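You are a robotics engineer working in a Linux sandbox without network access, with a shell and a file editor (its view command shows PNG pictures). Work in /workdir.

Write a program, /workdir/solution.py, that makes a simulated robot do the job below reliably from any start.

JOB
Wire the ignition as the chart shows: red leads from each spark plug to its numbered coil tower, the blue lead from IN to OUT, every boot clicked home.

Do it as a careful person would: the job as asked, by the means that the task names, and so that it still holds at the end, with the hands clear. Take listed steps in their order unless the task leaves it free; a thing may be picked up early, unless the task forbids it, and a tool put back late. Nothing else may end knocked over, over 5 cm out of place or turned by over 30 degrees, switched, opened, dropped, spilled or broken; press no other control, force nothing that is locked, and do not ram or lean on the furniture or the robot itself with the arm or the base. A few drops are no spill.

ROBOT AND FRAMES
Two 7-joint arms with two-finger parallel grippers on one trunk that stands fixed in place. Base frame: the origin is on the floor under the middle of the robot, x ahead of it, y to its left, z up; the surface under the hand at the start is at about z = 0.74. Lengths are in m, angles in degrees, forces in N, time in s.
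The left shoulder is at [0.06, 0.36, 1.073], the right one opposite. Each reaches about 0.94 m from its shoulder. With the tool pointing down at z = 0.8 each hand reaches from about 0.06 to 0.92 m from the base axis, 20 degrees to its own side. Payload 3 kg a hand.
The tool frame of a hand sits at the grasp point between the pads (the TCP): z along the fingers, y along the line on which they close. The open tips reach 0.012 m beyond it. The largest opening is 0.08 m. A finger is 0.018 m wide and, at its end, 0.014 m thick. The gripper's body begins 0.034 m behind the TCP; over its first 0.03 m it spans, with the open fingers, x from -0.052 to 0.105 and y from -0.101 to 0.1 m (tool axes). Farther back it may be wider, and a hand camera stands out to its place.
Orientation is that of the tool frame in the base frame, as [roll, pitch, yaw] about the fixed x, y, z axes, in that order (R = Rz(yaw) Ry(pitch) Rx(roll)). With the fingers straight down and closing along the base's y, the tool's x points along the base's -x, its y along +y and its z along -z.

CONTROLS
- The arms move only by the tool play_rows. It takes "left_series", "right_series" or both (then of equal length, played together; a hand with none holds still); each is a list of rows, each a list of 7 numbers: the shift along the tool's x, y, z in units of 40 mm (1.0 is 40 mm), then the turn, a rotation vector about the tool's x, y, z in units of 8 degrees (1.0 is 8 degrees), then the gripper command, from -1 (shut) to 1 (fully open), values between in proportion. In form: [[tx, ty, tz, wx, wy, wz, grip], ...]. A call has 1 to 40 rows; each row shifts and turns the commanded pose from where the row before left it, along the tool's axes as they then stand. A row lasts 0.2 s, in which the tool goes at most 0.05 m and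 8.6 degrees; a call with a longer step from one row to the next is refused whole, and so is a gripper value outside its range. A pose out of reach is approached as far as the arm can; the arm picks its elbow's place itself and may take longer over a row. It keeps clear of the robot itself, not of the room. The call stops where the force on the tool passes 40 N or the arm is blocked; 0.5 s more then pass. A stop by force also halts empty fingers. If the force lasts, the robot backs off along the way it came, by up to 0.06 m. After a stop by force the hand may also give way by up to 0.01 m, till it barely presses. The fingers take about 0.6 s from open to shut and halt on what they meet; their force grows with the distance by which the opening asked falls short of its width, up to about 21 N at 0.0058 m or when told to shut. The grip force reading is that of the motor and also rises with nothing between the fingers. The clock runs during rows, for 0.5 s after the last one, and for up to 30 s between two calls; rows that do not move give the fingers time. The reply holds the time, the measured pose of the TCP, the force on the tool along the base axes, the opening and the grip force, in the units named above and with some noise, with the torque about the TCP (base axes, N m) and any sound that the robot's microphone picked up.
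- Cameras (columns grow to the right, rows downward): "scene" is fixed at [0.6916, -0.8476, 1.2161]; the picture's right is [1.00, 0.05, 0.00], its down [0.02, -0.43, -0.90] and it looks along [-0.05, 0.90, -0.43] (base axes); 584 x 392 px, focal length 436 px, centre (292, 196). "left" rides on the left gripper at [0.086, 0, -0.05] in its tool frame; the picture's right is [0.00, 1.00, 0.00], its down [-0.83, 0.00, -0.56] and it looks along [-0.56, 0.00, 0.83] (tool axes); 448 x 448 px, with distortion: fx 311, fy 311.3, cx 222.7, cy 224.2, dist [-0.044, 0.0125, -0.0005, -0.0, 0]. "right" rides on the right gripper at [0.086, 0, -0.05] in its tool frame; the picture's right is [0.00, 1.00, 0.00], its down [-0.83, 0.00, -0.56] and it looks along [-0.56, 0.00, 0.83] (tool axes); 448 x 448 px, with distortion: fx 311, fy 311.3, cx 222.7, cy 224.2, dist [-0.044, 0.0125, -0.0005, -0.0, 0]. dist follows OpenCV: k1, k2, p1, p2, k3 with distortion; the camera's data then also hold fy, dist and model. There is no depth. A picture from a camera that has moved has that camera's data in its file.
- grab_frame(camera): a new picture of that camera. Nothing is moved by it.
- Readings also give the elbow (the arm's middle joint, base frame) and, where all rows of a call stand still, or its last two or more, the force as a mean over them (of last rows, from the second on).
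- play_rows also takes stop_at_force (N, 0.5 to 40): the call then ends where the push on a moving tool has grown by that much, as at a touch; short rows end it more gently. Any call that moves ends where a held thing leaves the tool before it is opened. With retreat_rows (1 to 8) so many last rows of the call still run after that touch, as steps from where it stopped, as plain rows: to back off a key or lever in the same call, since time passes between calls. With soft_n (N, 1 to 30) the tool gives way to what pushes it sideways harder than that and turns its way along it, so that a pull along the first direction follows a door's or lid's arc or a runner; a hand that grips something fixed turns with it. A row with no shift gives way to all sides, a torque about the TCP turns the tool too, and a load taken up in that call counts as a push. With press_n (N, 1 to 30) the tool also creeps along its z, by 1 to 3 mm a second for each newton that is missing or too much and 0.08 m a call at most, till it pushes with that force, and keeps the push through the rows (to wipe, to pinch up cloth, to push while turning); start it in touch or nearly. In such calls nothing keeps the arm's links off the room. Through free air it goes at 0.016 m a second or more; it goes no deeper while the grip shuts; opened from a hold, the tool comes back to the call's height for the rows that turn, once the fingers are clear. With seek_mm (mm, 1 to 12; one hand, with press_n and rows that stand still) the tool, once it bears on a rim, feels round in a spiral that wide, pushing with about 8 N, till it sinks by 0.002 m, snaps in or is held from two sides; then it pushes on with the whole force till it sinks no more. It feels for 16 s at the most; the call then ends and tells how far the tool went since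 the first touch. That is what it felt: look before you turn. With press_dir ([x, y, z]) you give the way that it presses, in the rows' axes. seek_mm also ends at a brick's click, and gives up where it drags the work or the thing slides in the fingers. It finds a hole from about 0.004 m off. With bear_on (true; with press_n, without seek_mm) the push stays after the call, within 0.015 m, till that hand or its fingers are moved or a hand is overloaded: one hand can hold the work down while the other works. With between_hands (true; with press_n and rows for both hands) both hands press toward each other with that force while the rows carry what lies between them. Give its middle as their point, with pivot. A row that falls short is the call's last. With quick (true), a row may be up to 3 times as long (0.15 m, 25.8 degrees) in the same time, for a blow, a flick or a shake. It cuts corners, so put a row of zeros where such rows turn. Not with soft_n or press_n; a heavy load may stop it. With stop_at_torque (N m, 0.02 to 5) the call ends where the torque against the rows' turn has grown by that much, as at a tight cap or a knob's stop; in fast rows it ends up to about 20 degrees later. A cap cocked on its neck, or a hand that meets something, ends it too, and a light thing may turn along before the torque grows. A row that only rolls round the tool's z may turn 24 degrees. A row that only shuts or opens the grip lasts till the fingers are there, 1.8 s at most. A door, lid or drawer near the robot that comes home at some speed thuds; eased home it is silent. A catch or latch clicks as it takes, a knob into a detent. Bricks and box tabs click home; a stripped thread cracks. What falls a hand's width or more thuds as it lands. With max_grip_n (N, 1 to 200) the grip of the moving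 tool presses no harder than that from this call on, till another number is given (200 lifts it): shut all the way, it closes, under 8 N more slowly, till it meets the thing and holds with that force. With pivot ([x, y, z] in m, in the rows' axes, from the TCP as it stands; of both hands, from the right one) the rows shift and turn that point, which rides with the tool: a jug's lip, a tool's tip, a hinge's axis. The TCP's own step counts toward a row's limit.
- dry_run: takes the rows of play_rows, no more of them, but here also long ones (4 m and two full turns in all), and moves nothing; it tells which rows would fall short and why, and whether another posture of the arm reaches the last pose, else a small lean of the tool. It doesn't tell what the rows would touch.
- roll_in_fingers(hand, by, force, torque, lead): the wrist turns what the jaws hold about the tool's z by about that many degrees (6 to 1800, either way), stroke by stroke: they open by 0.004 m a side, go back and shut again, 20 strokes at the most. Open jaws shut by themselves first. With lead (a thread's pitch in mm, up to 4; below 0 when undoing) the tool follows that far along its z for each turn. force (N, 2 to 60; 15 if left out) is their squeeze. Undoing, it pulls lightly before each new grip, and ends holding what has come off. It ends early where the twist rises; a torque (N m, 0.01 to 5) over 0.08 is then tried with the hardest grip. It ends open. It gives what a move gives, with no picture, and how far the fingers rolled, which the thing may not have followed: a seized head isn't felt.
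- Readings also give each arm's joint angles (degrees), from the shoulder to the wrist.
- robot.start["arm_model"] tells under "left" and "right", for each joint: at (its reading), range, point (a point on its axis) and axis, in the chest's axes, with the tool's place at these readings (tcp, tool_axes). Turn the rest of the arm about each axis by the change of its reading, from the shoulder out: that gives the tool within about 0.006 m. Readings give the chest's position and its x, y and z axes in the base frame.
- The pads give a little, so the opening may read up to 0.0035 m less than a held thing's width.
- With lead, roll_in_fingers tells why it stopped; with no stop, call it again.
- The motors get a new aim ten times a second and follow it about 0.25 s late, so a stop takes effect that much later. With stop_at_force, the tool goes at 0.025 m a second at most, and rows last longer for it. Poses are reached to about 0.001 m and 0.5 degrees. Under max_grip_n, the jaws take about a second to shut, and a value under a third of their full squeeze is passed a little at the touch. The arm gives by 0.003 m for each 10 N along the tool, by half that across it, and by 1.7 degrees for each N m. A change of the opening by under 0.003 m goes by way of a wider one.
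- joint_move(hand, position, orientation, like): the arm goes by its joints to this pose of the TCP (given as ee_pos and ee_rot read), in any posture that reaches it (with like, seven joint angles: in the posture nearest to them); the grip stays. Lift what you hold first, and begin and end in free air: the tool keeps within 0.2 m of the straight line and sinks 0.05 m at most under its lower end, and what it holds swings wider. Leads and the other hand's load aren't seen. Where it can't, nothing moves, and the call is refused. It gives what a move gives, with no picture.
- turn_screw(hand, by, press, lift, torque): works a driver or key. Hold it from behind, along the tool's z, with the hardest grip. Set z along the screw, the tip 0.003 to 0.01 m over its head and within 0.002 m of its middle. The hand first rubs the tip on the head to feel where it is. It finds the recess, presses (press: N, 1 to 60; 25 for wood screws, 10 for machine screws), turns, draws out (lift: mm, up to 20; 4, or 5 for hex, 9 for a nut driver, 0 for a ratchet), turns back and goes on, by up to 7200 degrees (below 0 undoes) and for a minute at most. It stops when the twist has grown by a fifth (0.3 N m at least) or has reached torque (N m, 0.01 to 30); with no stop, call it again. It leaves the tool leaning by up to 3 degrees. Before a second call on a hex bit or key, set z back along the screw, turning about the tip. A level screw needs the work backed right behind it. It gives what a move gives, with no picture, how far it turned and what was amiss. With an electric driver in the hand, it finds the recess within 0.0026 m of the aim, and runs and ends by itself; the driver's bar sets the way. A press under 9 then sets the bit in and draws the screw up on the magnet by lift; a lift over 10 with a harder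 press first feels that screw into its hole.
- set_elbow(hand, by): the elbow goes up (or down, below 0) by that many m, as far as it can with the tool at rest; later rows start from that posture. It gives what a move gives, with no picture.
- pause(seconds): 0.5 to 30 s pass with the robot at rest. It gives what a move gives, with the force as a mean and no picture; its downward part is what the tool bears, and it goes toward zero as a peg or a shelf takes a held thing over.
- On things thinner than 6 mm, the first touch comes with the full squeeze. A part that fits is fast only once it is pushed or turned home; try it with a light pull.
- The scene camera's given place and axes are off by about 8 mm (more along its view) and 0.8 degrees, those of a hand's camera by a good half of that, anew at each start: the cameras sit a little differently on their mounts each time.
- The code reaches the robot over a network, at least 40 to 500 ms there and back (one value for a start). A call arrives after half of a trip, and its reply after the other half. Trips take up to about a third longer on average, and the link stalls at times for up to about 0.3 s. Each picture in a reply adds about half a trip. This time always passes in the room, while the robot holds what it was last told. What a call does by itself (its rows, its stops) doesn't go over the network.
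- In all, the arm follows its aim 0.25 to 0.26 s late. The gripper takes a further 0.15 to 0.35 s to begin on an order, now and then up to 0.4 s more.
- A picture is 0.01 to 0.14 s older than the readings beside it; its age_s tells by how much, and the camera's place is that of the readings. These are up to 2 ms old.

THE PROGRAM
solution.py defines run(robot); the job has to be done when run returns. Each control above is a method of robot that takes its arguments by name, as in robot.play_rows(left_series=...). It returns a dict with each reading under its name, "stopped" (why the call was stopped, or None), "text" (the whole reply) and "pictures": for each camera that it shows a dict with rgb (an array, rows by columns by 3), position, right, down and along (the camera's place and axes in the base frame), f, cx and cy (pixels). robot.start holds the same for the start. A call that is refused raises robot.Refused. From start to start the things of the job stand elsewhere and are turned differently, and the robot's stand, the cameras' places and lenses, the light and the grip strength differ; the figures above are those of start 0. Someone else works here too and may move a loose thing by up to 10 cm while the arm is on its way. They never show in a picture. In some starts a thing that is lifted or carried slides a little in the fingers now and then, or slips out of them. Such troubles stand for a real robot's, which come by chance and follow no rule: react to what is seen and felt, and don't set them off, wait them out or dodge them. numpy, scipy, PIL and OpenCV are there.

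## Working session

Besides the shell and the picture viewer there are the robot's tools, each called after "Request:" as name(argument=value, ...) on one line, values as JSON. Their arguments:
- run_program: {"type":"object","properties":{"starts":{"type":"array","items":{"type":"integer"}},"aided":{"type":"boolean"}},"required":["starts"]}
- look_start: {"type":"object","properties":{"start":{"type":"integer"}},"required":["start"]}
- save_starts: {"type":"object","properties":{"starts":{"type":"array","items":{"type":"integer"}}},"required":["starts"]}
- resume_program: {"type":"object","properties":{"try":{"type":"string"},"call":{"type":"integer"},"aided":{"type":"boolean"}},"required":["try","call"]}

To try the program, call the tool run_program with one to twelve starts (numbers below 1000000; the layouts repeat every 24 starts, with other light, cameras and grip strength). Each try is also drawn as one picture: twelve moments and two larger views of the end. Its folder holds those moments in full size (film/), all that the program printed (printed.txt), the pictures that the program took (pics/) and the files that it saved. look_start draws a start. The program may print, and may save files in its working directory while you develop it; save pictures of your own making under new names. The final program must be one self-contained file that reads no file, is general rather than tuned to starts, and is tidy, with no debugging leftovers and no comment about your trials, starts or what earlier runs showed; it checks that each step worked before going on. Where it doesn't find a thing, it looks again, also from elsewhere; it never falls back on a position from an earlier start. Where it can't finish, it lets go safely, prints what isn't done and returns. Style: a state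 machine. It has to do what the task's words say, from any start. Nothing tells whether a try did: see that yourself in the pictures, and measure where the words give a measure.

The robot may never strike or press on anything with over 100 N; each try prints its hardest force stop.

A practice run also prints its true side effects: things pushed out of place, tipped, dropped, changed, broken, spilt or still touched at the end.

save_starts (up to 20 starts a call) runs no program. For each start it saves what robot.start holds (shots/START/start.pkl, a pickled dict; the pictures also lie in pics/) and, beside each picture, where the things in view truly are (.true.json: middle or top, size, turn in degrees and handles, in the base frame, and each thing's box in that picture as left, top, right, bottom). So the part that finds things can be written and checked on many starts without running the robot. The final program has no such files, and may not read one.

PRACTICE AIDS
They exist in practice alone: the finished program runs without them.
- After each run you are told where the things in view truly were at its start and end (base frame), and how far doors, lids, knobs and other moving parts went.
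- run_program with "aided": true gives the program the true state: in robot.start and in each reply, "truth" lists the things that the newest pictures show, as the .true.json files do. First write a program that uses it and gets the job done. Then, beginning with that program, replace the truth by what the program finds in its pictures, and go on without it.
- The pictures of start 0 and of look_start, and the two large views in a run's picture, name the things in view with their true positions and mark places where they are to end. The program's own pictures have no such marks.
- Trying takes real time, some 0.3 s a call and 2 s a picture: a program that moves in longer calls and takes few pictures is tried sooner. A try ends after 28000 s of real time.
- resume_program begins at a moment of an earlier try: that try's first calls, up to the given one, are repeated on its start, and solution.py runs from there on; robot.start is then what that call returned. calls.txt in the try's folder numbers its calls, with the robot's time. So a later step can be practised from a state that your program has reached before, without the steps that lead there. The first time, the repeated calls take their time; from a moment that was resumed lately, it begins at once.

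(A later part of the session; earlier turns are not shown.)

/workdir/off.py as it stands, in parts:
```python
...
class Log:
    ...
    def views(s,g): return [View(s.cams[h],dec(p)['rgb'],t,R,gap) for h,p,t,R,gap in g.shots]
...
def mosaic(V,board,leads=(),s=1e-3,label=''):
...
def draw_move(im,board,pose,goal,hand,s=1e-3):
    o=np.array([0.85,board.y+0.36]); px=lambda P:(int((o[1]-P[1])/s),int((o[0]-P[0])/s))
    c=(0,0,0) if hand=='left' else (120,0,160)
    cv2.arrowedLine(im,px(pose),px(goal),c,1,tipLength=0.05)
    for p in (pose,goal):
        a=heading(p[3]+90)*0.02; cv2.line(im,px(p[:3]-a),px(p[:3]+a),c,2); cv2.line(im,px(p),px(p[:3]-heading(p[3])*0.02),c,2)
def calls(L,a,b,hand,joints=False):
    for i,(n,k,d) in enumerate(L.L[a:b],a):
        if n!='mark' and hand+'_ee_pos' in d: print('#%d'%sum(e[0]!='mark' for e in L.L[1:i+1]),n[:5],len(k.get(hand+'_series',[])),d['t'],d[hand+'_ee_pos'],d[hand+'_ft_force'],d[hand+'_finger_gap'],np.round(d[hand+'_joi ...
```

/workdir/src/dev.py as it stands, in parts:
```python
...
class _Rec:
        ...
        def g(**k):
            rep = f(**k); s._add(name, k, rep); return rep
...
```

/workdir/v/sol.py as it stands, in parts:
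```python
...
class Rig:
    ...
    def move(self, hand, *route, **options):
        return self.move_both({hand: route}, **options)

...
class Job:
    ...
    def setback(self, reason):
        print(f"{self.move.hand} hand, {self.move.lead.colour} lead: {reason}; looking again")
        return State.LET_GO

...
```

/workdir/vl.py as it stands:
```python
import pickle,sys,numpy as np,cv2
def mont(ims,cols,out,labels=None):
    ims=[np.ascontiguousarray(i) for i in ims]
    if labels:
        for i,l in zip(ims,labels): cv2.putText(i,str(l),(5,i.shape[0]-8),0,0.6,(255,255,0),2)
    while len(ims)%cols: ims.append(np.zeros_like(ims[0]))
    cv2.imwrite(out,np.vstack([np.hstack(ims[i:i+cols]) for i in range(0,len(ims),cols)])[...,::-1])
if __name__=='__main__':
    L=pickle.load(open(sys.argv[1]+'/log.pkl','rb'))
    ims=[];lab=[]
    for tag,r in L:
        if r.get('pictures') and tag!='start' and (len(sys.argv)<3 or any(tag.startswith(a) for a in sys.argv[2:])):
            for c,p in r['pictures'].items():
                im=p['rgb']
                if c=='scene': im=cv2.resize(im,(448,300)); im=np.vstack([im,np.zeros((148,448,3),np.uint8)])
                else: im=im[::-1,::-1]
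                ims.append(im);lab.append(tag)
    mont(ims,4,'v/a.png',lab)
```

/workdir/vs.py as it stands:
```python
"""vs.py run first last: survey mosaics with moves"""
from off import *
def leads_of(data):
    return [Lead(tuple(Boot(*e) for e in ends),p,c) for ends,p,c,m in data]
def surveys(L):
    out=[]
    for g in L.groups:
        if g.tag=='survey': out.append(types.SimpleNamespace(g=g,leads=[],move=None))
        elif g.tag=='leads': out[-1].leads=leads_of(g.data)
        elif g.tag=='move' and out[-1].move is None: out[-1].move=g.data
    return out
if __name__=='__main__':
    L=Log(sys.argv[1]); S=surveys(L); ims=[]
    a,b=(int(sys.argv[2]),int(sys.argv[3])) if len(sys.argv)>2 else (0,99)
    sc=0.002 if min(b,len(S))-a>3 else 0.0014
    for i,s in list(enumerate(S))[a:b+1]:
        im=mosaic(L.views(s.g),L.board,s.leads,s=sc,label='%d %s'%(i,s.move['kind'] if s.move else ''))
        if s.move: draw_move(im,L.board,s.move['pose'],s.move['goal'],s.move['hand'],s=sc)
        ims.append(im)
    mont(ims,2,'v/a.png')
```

Request:
run_program(starts=[2,4,6,8,11,13,15,19], aided=true)

```text
start 2: the program ran to its end; ended at 1200 s after 593 calls; force stops 0; side effects: none; picture: runs/011_start2/film.png
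truly, at the start (base frame, m): red lead middle [0.619, 0.25, 0.744]; black lead boot middle [0.574, 0.366, 0.749], turned 5.0 degrees; black lead boot middle [0.645, 0.372, 0.749], turned 5.0 degrees; red lead middle [0.735, -0.06, 0.744]; black lead boot middle [0.656, 0.036, 0.749], turned 23.0 degrees; black lead boot middle [0.722, 0.064, 0.749], turned 23.0 degrees; red lead middle [0.644, -0.258, 0.744]; black lead boot middle [0.572, -0.36, 0.749], turned 162.0 degrees; black lead boot middle [0.641, -0.383, 0.749], turned 162.0 degrees; red lead middle [0.68, 0.327, 0.749]; black lead boot middle [0.621, 0.215, 0.749], turned 171.0 degrees; black lead boot middle [0.693, 0.205, 0.749], turned 171.0 degrees; blue lead middle [0.737, -0.296, 0.744]; blue lead boot middle [0.709, -0.199, 0.749], turned -5.0 degrees; blue lead boot middle [0.781, -0.205, 0.749], turned -5.0 degrees
truly, at the end (base frame, m): red lead middle [0.693, 0.057, 0.78]; black lead boot middle [0.788, 0.196, 0.795], turned -90.0 degrees; black lead boot middle [0.788, -0.084, 0.795], turned -90.0 degrees; red lead middle [0.691, 0.003, 0.775]; black lead boot middle [0.788, 0.136, 0.795], turned -90.0 degrees; black lead boot middle [0.788, -0.129, 0.795], turned -90.0 degrees; red lead middle [0.671, 0.018, 0.78]; black lead boot middle [0.788, -0.039, 0.795], turned -90.0 degrees; black lead boot middle [0.788, 0.076, 0.795], turned -90.0 degrees; red lead middle [0.687, 0.133, 0.775]; black lead boot middle [0.788, 0.006, 0.795], turned -90.0 degrees; black lead boot middle [0.788, 0.256, 0.795], turned -90.0 degrees; blue lead middle [0.696, -0.218, 0.781]; blue lead boot middle [0.788, -0.174, 0.795], turned -90.0 degrees; blue lead boot middle [0.788, -0.259, 0.795], turned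 -90.0 degrees
END filled [0, 1, 2, 3, 4, 5, 6, 7, 8, 9] clicked [0, 1, 2, 3, 4, 5, 6, 7, 8, 9] moves 20 real 1441 cpu 237

start 4: the program ran to its end; ended at 1351 s after 589 calls; force stops 0; side effects: none; picture: runs/011_start4/film.png
truly, at the start (base frame, m): red lead middle [0.645, 0.239, 0.744]; black lead boot middle [0.6, 0.327, 0.749], turned 35.0 degrees; black lead boot middle [0.659, 0.368, 0.749], turned 35.0 degrees; red lead middle [0.598, -0.035, 0.744]; black lead boot middle [0.612, 0.089, 0.749], turned -23.0 degrees; black lead boot middle [0.678, 0.061, 0.749], turned -23.0 degrees; red lead middle [0.655, -0.304, 0.745]; black lead boot middle [0.603, -0.404, 0.749], turned 155.0 degrees; black lead boot middle [0.668, -0.435, 0.749], turned 155.0 degrees; red lead middle [0.693, 0.306, 0.748]; black lead boot middle [0.611, 0.21, 0.749], turned 159.0 degrees; black lead boot middle [0.679, 0.184, 0.749], turned 159.0 degrees; blue lead middle [0.711, -0.347, 0.744]; blue lead boot middle [0.7, -0.247, 0.749], turned -14.0 degrees; blue lead boot middle [0.77, -0.265, 0.749], turned -14.0 degrees
truly, at the end (base frame, m): red lead middle [0.698, 0.066, 0.778]; black lead boot middle [0.788, 0.196, 0.795], turned -90.0 degrees; black lead boot middle [0.788, -0.084, 0.795], turned -90.0 degrees; red lead middle [0.692, 0.003, 0.773]; black lead boot middle [0.788, 0.136, 0.795], turned -90.0 degrees; black lead boot middle [0.788, -0.129, 0.795], turned -90.0 degrees; red lead middle [0.676, -0.005, 0.781]; black lead boot middle [0.788, -0.039, 0.795], turned -90.0 degrees; black lead boot middle [0.788, 0.076, 0.795], turned -90.0 degrees; red lead middle [0.688, 0.135, 0.774]; black lead boot middle [0.788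, 0.006, 0.795], turned -90.0 degrees; black lead boot middle [0.788, 0.256, 0.795], turned -90.0 degrees; blue lead middle [0.697, -0.215, 0.78]; blue lead boot middle [0.788, -0.174, 0.795], turned -90.0 degrees; blue lead boot middle [0.788, -0.259, 0.795], turned -90.0 degrees
END filled [0, 1, 2, 3, 4, 5, 6, 7, 8, 9] clicked [0, 1, 2, 3, 4, 5, 6, 7, 8, 9] moves 20 real 1449 cpu 236

start 6: the program ran to its end; ended at 1477 s after 661 calls; force stops 0; side effects: none; picture: runs/011_start6/film.png
truly, at the start (base frame, m): red lead middle [0.641, 0.204, 0.744]; black lead boot middle [0.591, 0.313, 0.749], turned 13.0 degrees; black lead boot middle [0.661, 0.33, 0.749], turned 13.0 degrees; red lead middle [0.663, -0.088, 0.744]; black lead boot middle [0.572, -0.001, 0.749], turned 29.0 degrees; black lead boot middle [0.635, 0.034, 0.749], turned 29.0 degrees; red lead middle [0.671, -0.368, 0.744]; black lead boot middle [0.649, -0.491, 0.749], turned -173.0 degrees; black lead boot middle [0.721, -0.483, 0.749], turned -174.0 degrees; red lead middle [0.733, 0.273, 0.744]; black lead boot middle [0.689, 0.157, 0.749], turned 176.0 degrees; black lead boot middle [0.761, 0.152, 0.749], turned 176.0 degrees; blue lead middle [0.728, -0.411, 0.744]; blue lead boot middle [0.691, -0.337, 0.749], turned 9.0 degrees; blue lead boot middle [0.762, -0.325, 0.749], turned 9.0 degrees
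truly, at the end (base frame, m): red lead middle [0.696, 0.008, 0.775]; black lead boot middle [0.788, 0.146, 0.795], turned -90.0 degrees; black lead boot middle [0.788, -0.134, 0.795], turned -90.0 degrees; red lead middle [0.693, -0.047, 0.771]; black lead boot middle [0.788, 0.086, 0.795], turned -90.0 degrees; black lead boot middle [0.788, -0.179, 0.795], turned -90.0 degrees; red lead middle [0.677, -0.019, 0.771]; black lead boot middle [0.788, -0.089, 0.795], turned -90.0 degrees; black lead boot middle [0.788, 0.026, 0.795], turned -90.0 degrees; red lead middle [0.733, 0.057, 0.78]; black lead boot middle [0.788, -0.044, 0.795], turned -90.0 degrees; black lead boot middle [0.788, 0.206, 0.795], turned -90.0 degrees; blue lead middle [0.71, -0.256, 0.783]; blue lead boot middle [0.788, -0.224, 0.795], turned -90.0 degrees; blue lead boot middle [0.788, -0.309, 0.795], turned -90.0 degrees
END filled [0, 1, 2, 3, 4, 5, 6, 7, 8, 9] clicked [0, 1, 2, 3, 4, 5, 6, 7, 8, 9] moves 23 real 1654 cpu 280

start 8: the program ran to its end; ended at 1388 s after 574 calls; force stops 0; side effects: none; picture: runs/011_start8/film.png
truly, at the start (base frame, m): red lead middle [0.642, 0.257, 0.744]; black lead boot middle [0.586, 0.363, 0.749], turned 17.0 degrees; black lead boot middle [0.655, 0.385, 0.749], turned 17.0 degrees; red lead middle [0.677, -0.109, 0.751]; black lead boot middle [0.661, -0.034, 0.749], turned 34.0 degrees; black lead boot middle [0.721, 0.006, 0.749], turned 33.0 degrees; red lead middle [0.662, -0.206, 0.744]; black lead boot middle [0.576, -0.296, 0.749], turned 153.0 degrees; black lead boot middle [0.64, -0.329, 0.749], turned 153.0 degrees; red lead middle [0.717, 0.298, 0.744]; black lead boot middle [0.689, 0.177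, 0.749], turned -176.0 degrees; black lead boot middle [0.761, 0.181, 0.749], turned -176.0 degrees; blue lead middle [0.694, -0.274, 0.744]; blue lead boot middle [0.679, -0.175, 0.749], turned -12.0 degrees; blue lead boot middle [0.749, -0.189, 0.749], turned -12.0 degrees
truly, at the end (base frame, m): red lead middle [0.673, 0.03, 0.778]; black lead boot middle [0.788, 0.076, 0.795], turned -90.0 degrees; black lead boot middle [0.788, -0.039, 0.795], turned -90.0 degrees; red lead middle [0.702, 0.067, 0.776]; black lead boot middle [0.788, 0.196, 0.795], turned -90.0 degrees; black lead boot middle [0.788, -0.084, 0.795], turned -90.0 degrees; red lead middle [0.69, 0.003, 0.776]; black lead boot middle [0.788, -0.129, 0.795], turned -90.0 degrees; black lead boot middle [0.788, 0.136, 0.795], turned -90.0 degrees; red lead middle [0.689, 0.132, 0.77]; black lead boot middle [0.788, 0.006, 0.795], turned -90.0 degrees; black lead boot middle [0.788, 0.256, 0.795], turned -90.0 degrees; blue lead middle [0.696, -0.215, 0.78]; blue lead boot middle [0.788, -0.174, 0.795], turned -90.0 degrees; blue lead boot middle [0.788, -0.259, 0.795], turned -90.0 degrees
END filled [0, 1, 2, 3, 4, 5, 6, 7, 8, 9] clicked [0, 1, 2, 3, 4, 5, 6, 7, 8, 9] moves 20 real 1474 cpu 247

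start 11: the program ran to its end; ended at 1599 s after 700 calls; force stops 0; side effects: none; picture: runs/011_start11/film.png
truly, at the start (base frame, m): red lead middle [0.654, 0.151, 0.744]; black lead boot middle [0.573, 0.247, 0.749], turned 23.0 degrees; black lead boot middle [0.639, 0.275, 0.749], turned 23.0 degrees; red lead middle [0.592, -0.092, 0.744]; black lead boot middle [0.561, 0.028, 0.749], turned -2.0 degrees; black lead boot middle [0.633, 0.025, 0.749], turned -2.0 degrees; red lead middle [0.649, -0.33, 0.744]; black lead boot middle [0.603, -0.446, 0.749], turned 175.0 degrees; black lead boot middle [0.675, -0.452, 0.749], turned 175.0 degrees; red lead middle [0.743, 0.192, 0.744]; black lead boot middle [0.726, 0.071, 0.749], turned -171.0 degrees; black lead boot middle [0.786, 0.076, 0.749], turned -176.0 degrees; blue lead middle [0.751, -0.355, 0.744]; blue lead boot middle [0.705, -0.266, 0.749], turned 6.0 degrees; blue lead boot middle [0.777, -0.258, 0.749], turned 6.0 degrees
truly, at the end (base frame, m): red lead middle [0.687, 0.081, 0.778]; black lead boot middle [0.788, 0.206, 0.795], turned -90.0 degrees; black lead boot middle [0.788, -0.044, 0.795], turned -90.0 degrees; red lead middle [0.591, -0.492, 0.752]; black lead boot middle [0.573, -0.367, 0.75], turned -9.0 degrees; black lead boot middle [0.639, -0.381, 0.754], turned -1.0 degrees; red lead middle [0.513, -0.289, 0.742]; black lead boot middle [0.618, -0.425, 0.749], turned -121.0 degrees; black lead boot middle [0.595, -0.135, 0.749], turned -42.0 degrees; red lead middle [0.694, 0.006, 0.777]; black lead boot middle [0.788, -0.134, 0.795], turned -90.0 degrees; black lead boot middle [0.788, 0.146, 0.795], turned -90.0 degrees; blue lead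 middle [0.696, -0.266, 0.78]; blue lead boot middle [0.788, -0.224, 0.795], turned -90.0 degrees; blue lead boot middle [0.788, -0.309, 0.795], turned -90.0 degrees
END filled [0, 1, 4, 6, 8, 9] clicked [0, 1, 4, 6, 8, 9] moves 26 real 1659 cpu 306

start 13: the program ran to its end; ended at 1398 s after 708 calls; force stops 0; side effects: none; picture: runs/011_start13/film.png
truly, at the start (base frame, m): red lead middle [0.703, 0.191, 0.744]; black lead boot middle [0.647, 0.303, 0.749], turned 10.0 degrees; black lead boot middle [0.718, 0.315, 0.749], turned 10.0 degrees; red lead middle [0.619, -0.042, 0.744]; black lead boot middle [0.597, 0.08, 0.749], turned -7.0 degrees; black lead boot middle [0.668, 0.072, 0.749], turned -7.0 degrees; red lead middle [0.572, -0.298, 0.746]; black lead boot middle [0.594, -0.422, 0.749], turned -152.0 degrees; black lead boot middle [0.672, -0.377, 0.75], turned -145.0 degrees; red lead middle [0.735, 0.274, 0.744]; black lead boot middle [0.715, 0.151, 0.749], turned -172.0 degrees; black lead boot middle [0.787, 0.161, 0.749], turned -173.0 degrees; blue lead middle [0.662, -0.301, 0.744]; blue lead boot middle [0.621, -0.216, 0.749], turned 4.0 degrees; blue lead boot middle [0.679, -0.2, 0.749], turned 7.0 degrees
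truly, at the end (base frame, m): red lead middle [0.637, -0.518, 0.754]; black lead boot middle [0.628, -0.4, 0.749], turned -7.0 degrees; black lead boot middle [0.675, -0.425, 0.749], turned 132.0 degrees; red lead middle [0.691, 0.003, 0.774]; black lead boot middle [0.788, 0.136, 0.795], turned -90.0 degrees; black lead boot middle [0.788, -0.129, 0.795], turned -90.0 degrees; red lead middle [0.686, 0.131, 0.778]; black lead boot middle [0.788, 0.006, 0.795], turned -90.0 degrees; black lead boot middle [0.788, 0.256, 0.795], turned -90.0 degrees; red lead middle [0.693, 0.057, 0.778]; black lead boot middle [0.788, -0.084, 0.795], turned -90.0 degrees; black lead boot middle [0.788, 0.196, 0.795], turned -90.0 degrees; blue lead middle [0.696, -0.218, 0.78]; blue lead boot middle [0.788, -0.174, 0.795], turned -90.0 degrees; blue lead boot middle [0.788, -0.259, 0.795], turned -90.0 degrees
END filled [0, 1, 2, 4, 6, 7, 8, 9] clicked [0, 1, 2, 4, 6, 7, 8, 9] moves 26 real 1615 cpu 301

start 15: the program ran to its end; ended at 1546 s after 719 calls; force stops 0; side effects: none; picture: runs/011_start15/film.png
truly, at the start (base frame, m): red lead middle [0.63, 0.238, 0.744]; black lead boot middle [0.573, 0.353, 0.749], turned 10.0 degrees; black lead boot middle [0.657, 0.359, 0.749], turned 6.0 degrees; red lead middle [0.601, -0.131, 0.746]; black lead boot middle [0.596, -0.006, 0.749], turned -14.0 degrees; black lead boot middle [0.665, -0.024, 0.749], turned -14.0 degrees; red lead middle [0.617, -0.209, 0.746]; black lead boot middle [0.567, -0.324, 0.749], turned 174.0 degrees; black lead boot middle [0.639, -0.331, 0.749], turned 173.0 degrees; red lead middle [0.709, 0.26, 0.749]; black lead boot middle [0.792, 0.177, 0.766], turned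 -122.0 degrees; black lead boot middle [0.785, 0.176, 0.749], turned -153.0 degrees; blue lead middle [0.698, -0.354, 0.744]; blue lead boot middle [0.723, -0.256, 0.749], turned -35.0 degrees; blue lead boot middle [0.781, -0.298, 0.749], turned -35.0 degrees
truly, at the end (base frame, m): red lead middle [0.502, 0.159, 0.559]; black lead boot middle [0.565, 0.176, 0.364], turned 16.0 degrees; black lead boot middle [0.525, 0.166, 0.764], turned -164.0 degrees; red lead middle [0.7, -0.041, 0.775]; black lead boot middle [0.788, 0.086, 0.795], turned -90.0 degrees; black lead boot middle [0.788, -0.179, 0.795], turned -90.0 degrees; red lead middle [0.705, 0.003, 0.775]; black lead boot middle [0.788, -0.134, 0.795], turned 90.0 degrees; black lead boot middle [0.788, 0.146, 0.795], turned -90.0 degrees; red lead middle [0.686, 0.082, 0.777]; black lead boot middle [0.788, -0.044, 0.795], turned -90.0 degrees; black lead boot middle [0.788, 0.206, 0.795], turned -90.0 degrees; blue lead middle [0.696, -0.264, 0.779]; blue lead boot middle [0.788, -0.224, 0.795], turned -90.0 degrees; blue lead boot middle [0.788, -0.309, 0.795], turned -90.0 degrees
END filled [0, 1, 2, 4, 6, 7, 8, 9] clicked [0, 1, 2, 4, 6, 7, 8, 9] moves 24 real 1747 cpu 305

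start 19: the program ran to its end; ended at 1414 s after 714 calls; force stops 0; side effects: none; picture: runs/011_start19/film.png
truly, at the start (base frame, m): red lead middle [0.592, 0.306, 0.744]; black lead boot middle [0.599, 0.43, 0.749], turned -20.0 degrees; black lead boot middle [0.667, 0.405, 0.749], turned -20.0 degrees; red lead middle [0.612, -0.051, 0.744]; black lead boot middle [0.632, 0.072, 0.749], turned -26.0 degrees; black lead boot middle [0.696, 0.04, 0.749], turned -26.0 degrees; red lead middle [0.53, -0.237, 0.743]; black lead boot middle [0.572, -0.354, 0.749], turned -144.0 degrees; black lead boot middle [0.63, -0.312, 0.749], turned -144.0 degrees; red lead middle [0.725, 0.316, 0.744]; black lead boot middle [0.702, 0.194, 0.749], turned -174.0 degrees; black lead boot middle [0.774, 0.202, 0.749], turned -174.0 degrees; blue lead middle [0.755, -0.306, 0.744]; blue lead boot middle [0.693, -0.227, 0.749], turned 17.0 degrees; blue lead boot middle [0.762, -0.206, 0.749], turned 17.0 degrees
truly, at the end (base frame, m): red lead middle [0.675, 0.122, 0.775]; black lead boot middle [0.788, 0.196, 0.795], turned -90.0 degrees; black lead boot middle [0.724, 0.095, 0.763], turned 74.0 degrees; red lead middle [0.692, 0.004, 0.771]; black lead boot middle [0.788, 0.136, 0.795], turned -90.0 degrees; black lead boot middle [0.788, -0.129, 0.795], turned -90.0 degrees; red lead middle [0.543, 0.34, 0.679]; black lead boot middle [0.643, 0.24, 0.749], turned 38.0 degrees; black lead boot middle [0.56, 0.325, 0.502], turned -38.0 degrees; red lead middle [0.687, 0.13, 0.775]; black lead boot middle [0.788, 0.006, 0.795], turned -90.0 degrees; black lead boot middle [0.788, 0.256, 0.795], turned -90.0 degrees; blue lead middle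 [0.697, -0.214, 0.779]; blue lead boot middle [0.788, -0.174, 0.795], turned -90.0 degrees; blue lead boot middle [0.788, -0.259, 0.795], turned -90.0 degrees
END filled [0, 1, 2, 4, 7, 8, 9] clicked [0, 1, 2, 4, 7, 8, 9] moves 26 real 1677 cpu 294
```

```bash
cd /workdir; for r in runs/011_*; do echo "== $r $(grep '^>' $r/say.txt | awk '{printf "%s%s ",substr($2,1,1),$4}')"; grep -E '^S|looking again|putting|NO MOVE|REFUSED|tug|push2|pop|thud|laid False' $r/say.txt | grep -B1 -v '^S' | grep -v '^--' | sed 's/ t=.*//' | tr '\n' ' ' | sed 's/; looking again//g; s/ hand, / /g' | cut -c1-900; echo; done; grep -h inspect runs/011_*/say.txt | awk '{gsub(/[\[\]]/," "); if ($2<0.7 || $4*$4+$5*$5>9 || $6*$6>40 || $9*$9+$11*$11>2.5) print}'; python vs.py 011_start11 10 25
```

```text
== runs/011_start11 rdrag rdrag ldrag rhoist rhoist rhoist rPLUG8 rPLUG9 ldrag lhoist lhoist lhoist lPLUG1 rPLUG6 rdrag rdrag rdrag rlay rPLUG4 lPLUG0 rhoist rdrag rlay rdrag rlay rdrag 

== runs/011_start13 rlay rPLUG9 rPLUG8 rPLUG7 lPLUG2 ldrag lhoist lPLUG1 lhoist lhoist lhoist lhoist lhoist lhoist lhoist rPLUG6 llay ldrag ldrag llay ldrag rhoist rlay rlay rPLUG4 lPLUG0 
S17   heard ['thud'] S22 right red lead: something is in the fingers' way 

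== runs/011_start15 rPLUG7 lPLUG2 rdrag rPLUG8 rPLUG9 ldrag lPLUG1 rhoist rhoist rhoist rhoist rhoist rhoist rhoist rhoist rPLUG6 ldrag ldrag ldrag llay ldrag llay lPLUG0 rPLUG4 
S8   heard ['thud'] S24 NO MOVE S25 NO MOVE S26 NO MOVE S27 NO MOVE S28 NO MOVE 

== runs/011_start19 rPLUG7 lPLUG2 ldrag llay lPLUG0 rPLUG4 llay lPLUG1 rPLUG6 rdrag rPLUG8 rPLUG9 rhoist ldrag ldrag rdrag ldrag rPLUG6 ldrag lhoist lhoist lhoist lhoist lhoist rPLUG6 ldrag 
S15   heard ['pop', 'thud'] S17 right red lead: something is in the fingers' way S21   heard ['thud'] S23   heard ['thud'] S24 right red lead: it sits askew in the fingers; putting it back 

== runs/011_start2 rdrag llay rPLUG7 lPLUG2 lPLUG2 rdrag rhoist rPLUG9 rPLUG8 ldrag lhoist lPLUG0 rPLUG4 llay lPLUG1 lhoist rPLUG6 rlay rPLUG5 lPLUG3 
S3 left red lead: it sits askew in the fingers; putting it back 

== runs/011_start4 rPLUG7 lPLUG2 ldrag ldrag llay lPLUG0 rPLUG4 llay lhoist rPLUG6 lhoist lPLUG1 rdrag rdrag rlay rPLUG8 rPLUG9 rhoist rPLUG5 lPLUG3 

== runs/011_start6 rPLUG7 lPLUG2 ldrag ldrag llay lPLUG0 ldrag llay rPLUG4 lhoist ldrag rPLUG6 lPLUG1 rdrag rlay rPLUG9 rPLUG8 rdrag rlay lhoist lPLUG3 ldrag rPLUG5 

== runs/011_start8 ldrag ldrag llay llay lPLUG0 rPLUG4 rdrag llay rPLUG6 lhoist lPLUG1 rlay rPLUG7 lPLUG2 rdrag rPLUG8 rPLUG9 llay lPLUG3 rPLUG5 
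S2 left red lead: it slipped out   heard ['thud'] 

  inspect 0.73 seen-held  -5.6  2.1  -60 | true-seen  -0.1  0.3  0.3  -1
  inspect 0.75 seen-held  1.6 8.4  -23 | true-seen  -0.1 -0.1  0.1  -1
```

View /workdir/v/a.png

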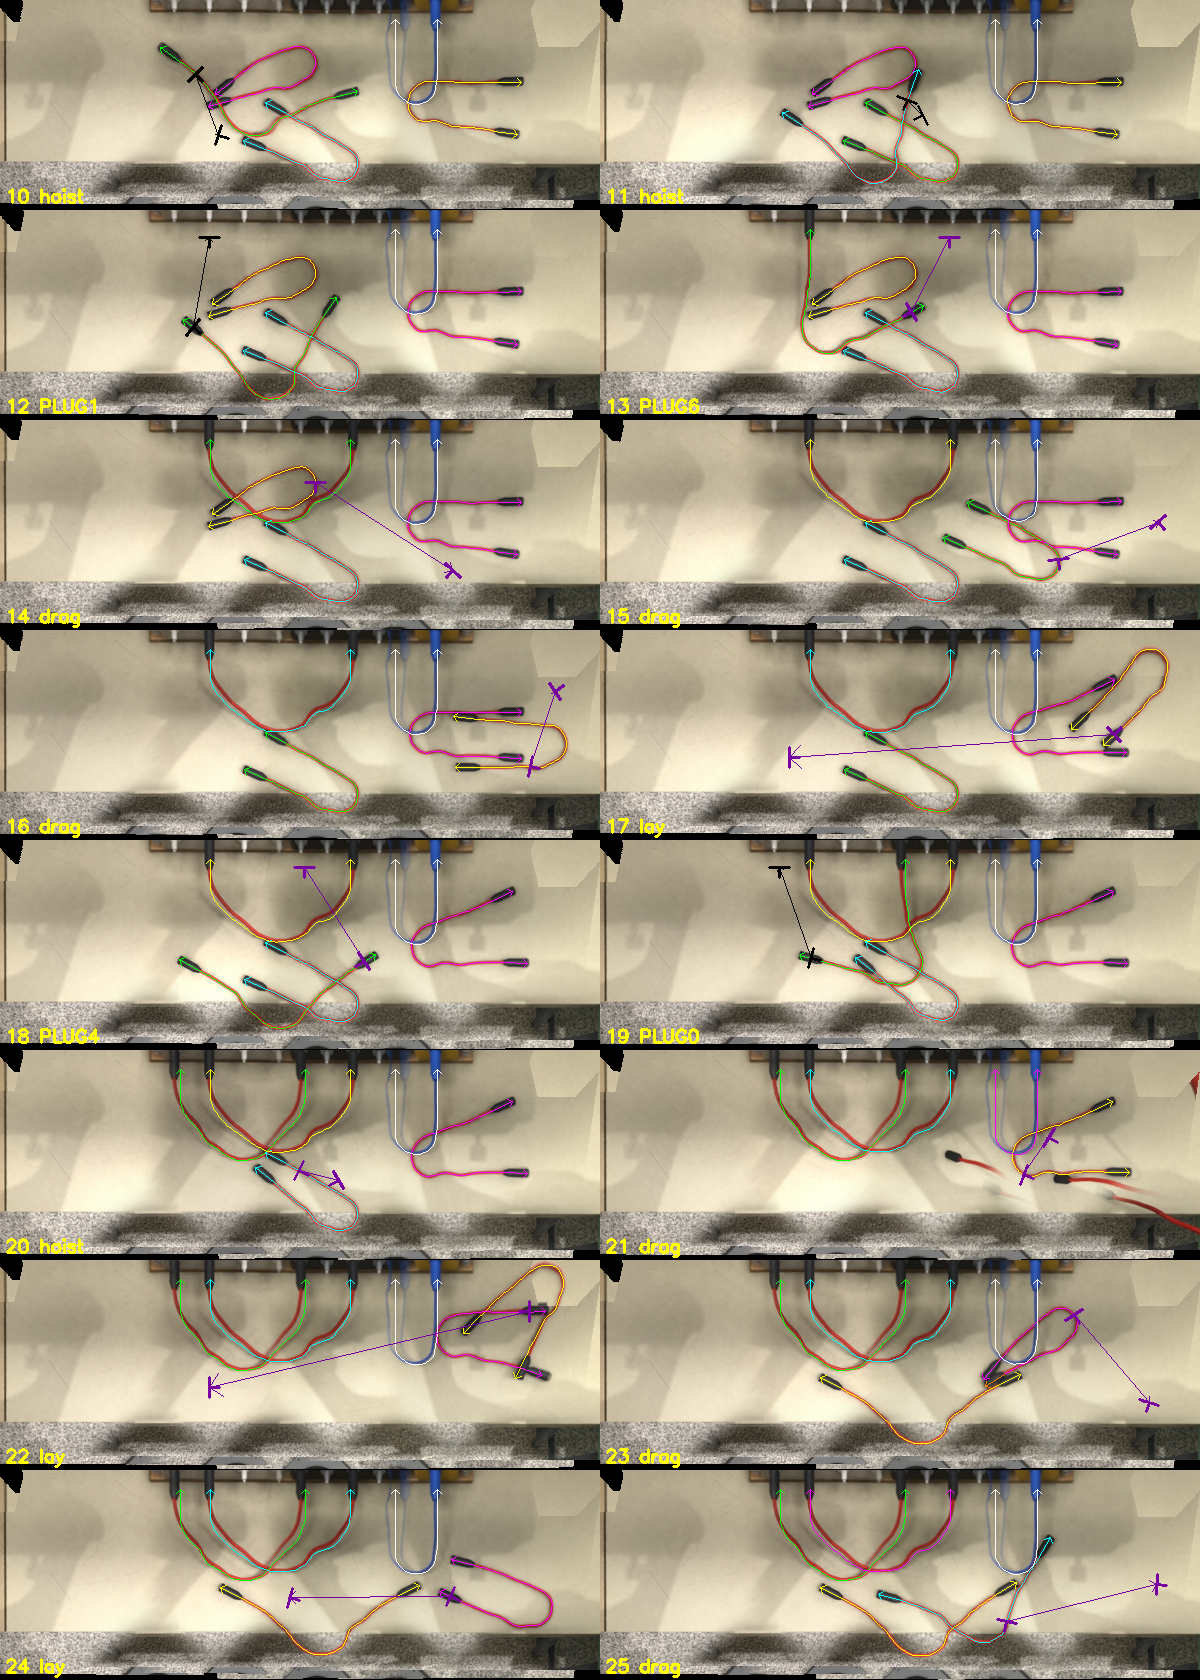

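```bash
cd /workdir && python - <<'EOF'
from vs import *
L=Log('011_start11'); S=surveys(L)
V=L.views(S[21].g)
mont([v.rgb[::-1,::-1].astype(np.uint8) for v in (V[1],V[3],V[7])],3,'v/b.png')
calls(L,S[20].g.i+14,S[21].g.i+3,'right')
EOF
grep -A5 '^S20' runs/011_start11/say.txt; python vs.py 011_start15 7 22
```

```text
#555 joint 0 1274.9 [0.5244, -0.4642, 0.9935] [-0.3, 0.1, 0.3] 0.0796    
#556 joint 0 1277.0 [0.6092, -0.0319, 0.9099] [0.4, 0.2, 0.2] 0.0796    
#557 play_ 8 1279.5 [0.6094, -0.0325, 0.8119] [0.0, 0.8, 0.3] 0.02    
#559 play_ 16 1284.0 [0.6094, -0.0329, 0.7524] [1.2, -0.5, 0.5] 0.02    
#560 play_ 2 1285.8 [0.6094, -0.0329, 0.7524] [0.3, 0.0, -0.7] 0.0052    
#561 play_ 24 1291.4 [0.5894, -0.111, 0.7916] [0.5, -0.6, -0.4] 0.0052    
#562 play_ 10 1294.2 [0.5897, -0.111, 0.7567] [0.5, -0.4, -0.7] 0.0052    
#563 play_ 2 1296.3 [0.5895, -0.111, 0.7566] [-0.7, -0.4, -0.4] 0.0476    
#564 play_ 5 1298.2 [0.5896, -0.111, 0.787] [0.0, 0.7, -0.5] 0.0476    
#565 play_ 5 1300.0 [0.5893, -0.111, 0.9117] [0.1, -1.7, -0.1] 0.0476    
#566 joint 0 1302.3 [0.6513, -0.1044, 1.0327] [0.9, -0.5, 0.0] 0.0476    
#567 play_ 9 1304.9 [0.6512, -0.104, 1.0324] [-0.4, 0.7, -1.1] 0.0799    
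S20 t=1261 #554 r[P0,P4]c14 r[0.87,0.78]c14 r[P1,P6]c15 r[0.99,0.92]c20 b[P8,P9]c11
> right red hoist (0.609 -0.033 0.752 y62 t0) op20 c0.6 -> (0.590 -0.112 0.756 y-60 t0)
  hover [ 0.2 -0.1  0. ] 0 True None
  down [-0.1  0.2  0.4 -0.1 -0.  -0.1] [ 1.2 -0.5  0.5]
  gap 0.0052 31.9 [ 0.3  0.  -0.7]
  laid True [0. 1. 1.]
```

View /workdir/v/b.png

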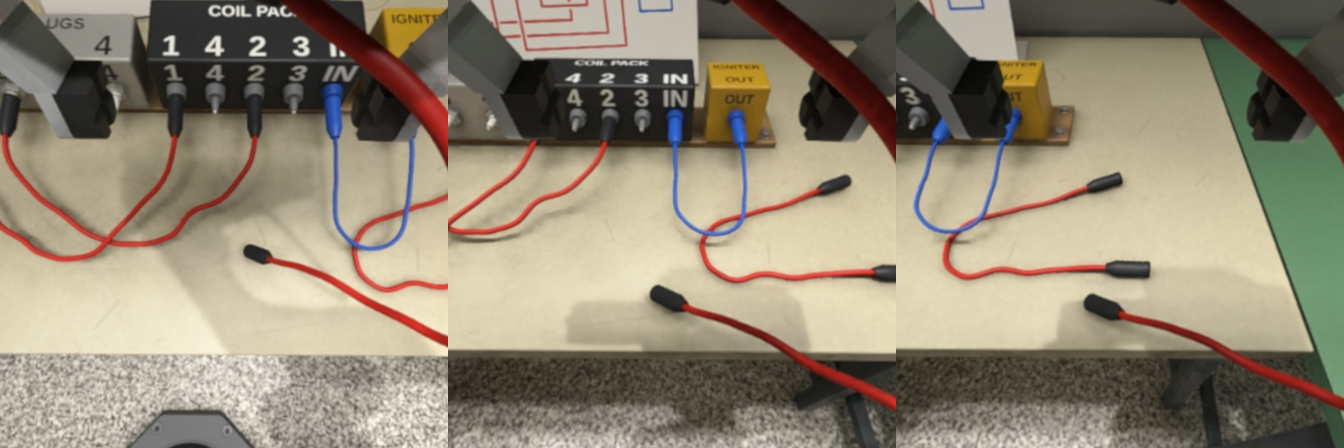

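View /workdir/v/a.png

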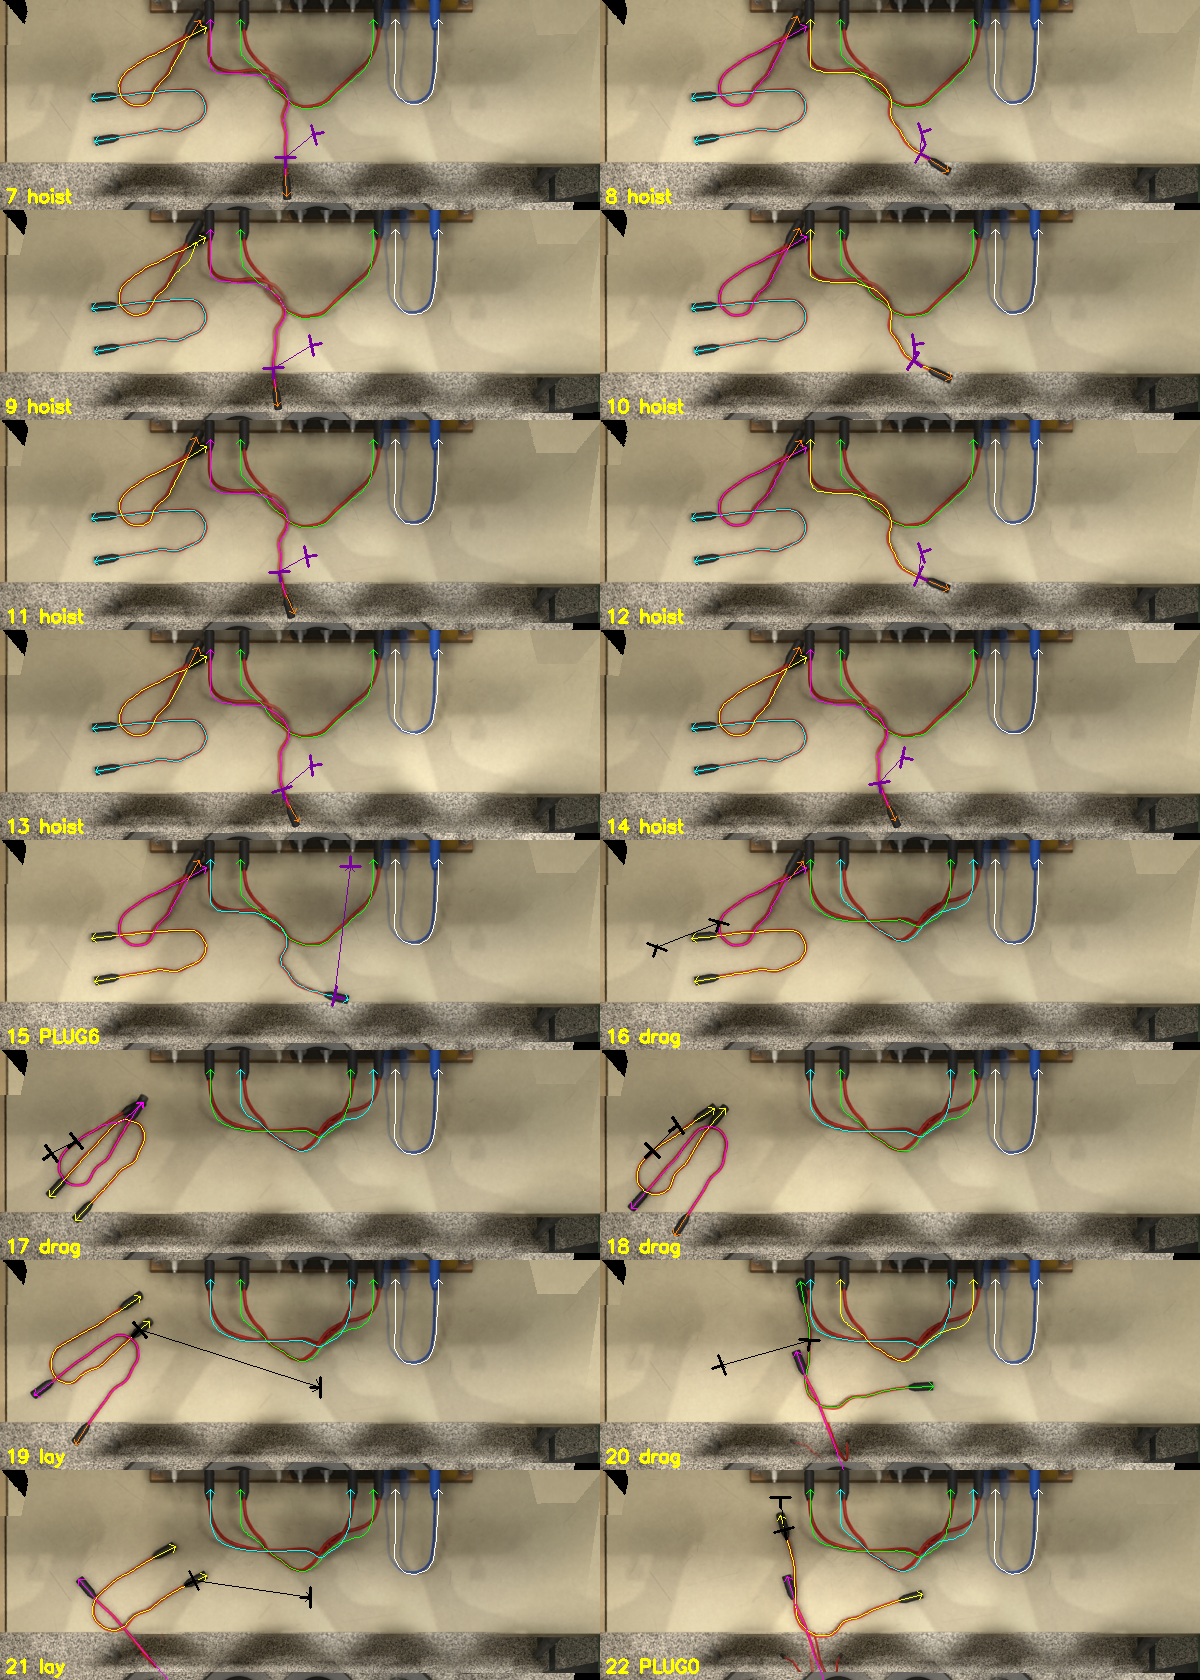

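```bash
cd /workdir && cat > vm.py <<'EOF'
"""vm.py run i j k run i ...: chosen survey mosaics"""
from vs import *
ims=[]
for a in sys.argv[1:]:
    if '_' in a: L=Log(a); S=surveys(L); run=a.split('start')[1]; continue
    r=[int(x) for x in a.split('-')]
    for i in range(r[0],min(r[-1]+1,len(S))):
        s=S[i]; sc=0.0025
        im=mosaic(L.views(s.g),L.board,s.leads,s=sc,label='%s:%d %s'%(run,i,s.move['kind'] if s.move else ''))
        if s.move: draw_move(im,L.board,s.move['pose'],s.move['goal'],s.move['hand'],s=sc)
        if s.move and s.move.get('pred') is not None: draw_shape(im,L.board,s.move['pred'],sc)
        ims.append(im)
mont(ims,3,'v/a.png')
EOF
cat >> off.py <<'EOF'
def draw_shape(im,board,P,s,c=(0,90,255)):
    q=np.round(np.stack([(board.y+0.36-P.imag)/s,(0.85-P.real)/s],-1)).astype(np.int32)
    for p in q: cv2.circle(im,tuple(map(int,p)),1,c,-1)
    cv2.polylines(im,[q[:2],q[-2:]],False,c,1)
EOF
python vm.py 011_start15 5-6 011_start13 5-10 16-23 011_start19 12-21 23
```

```text
(no output)
```

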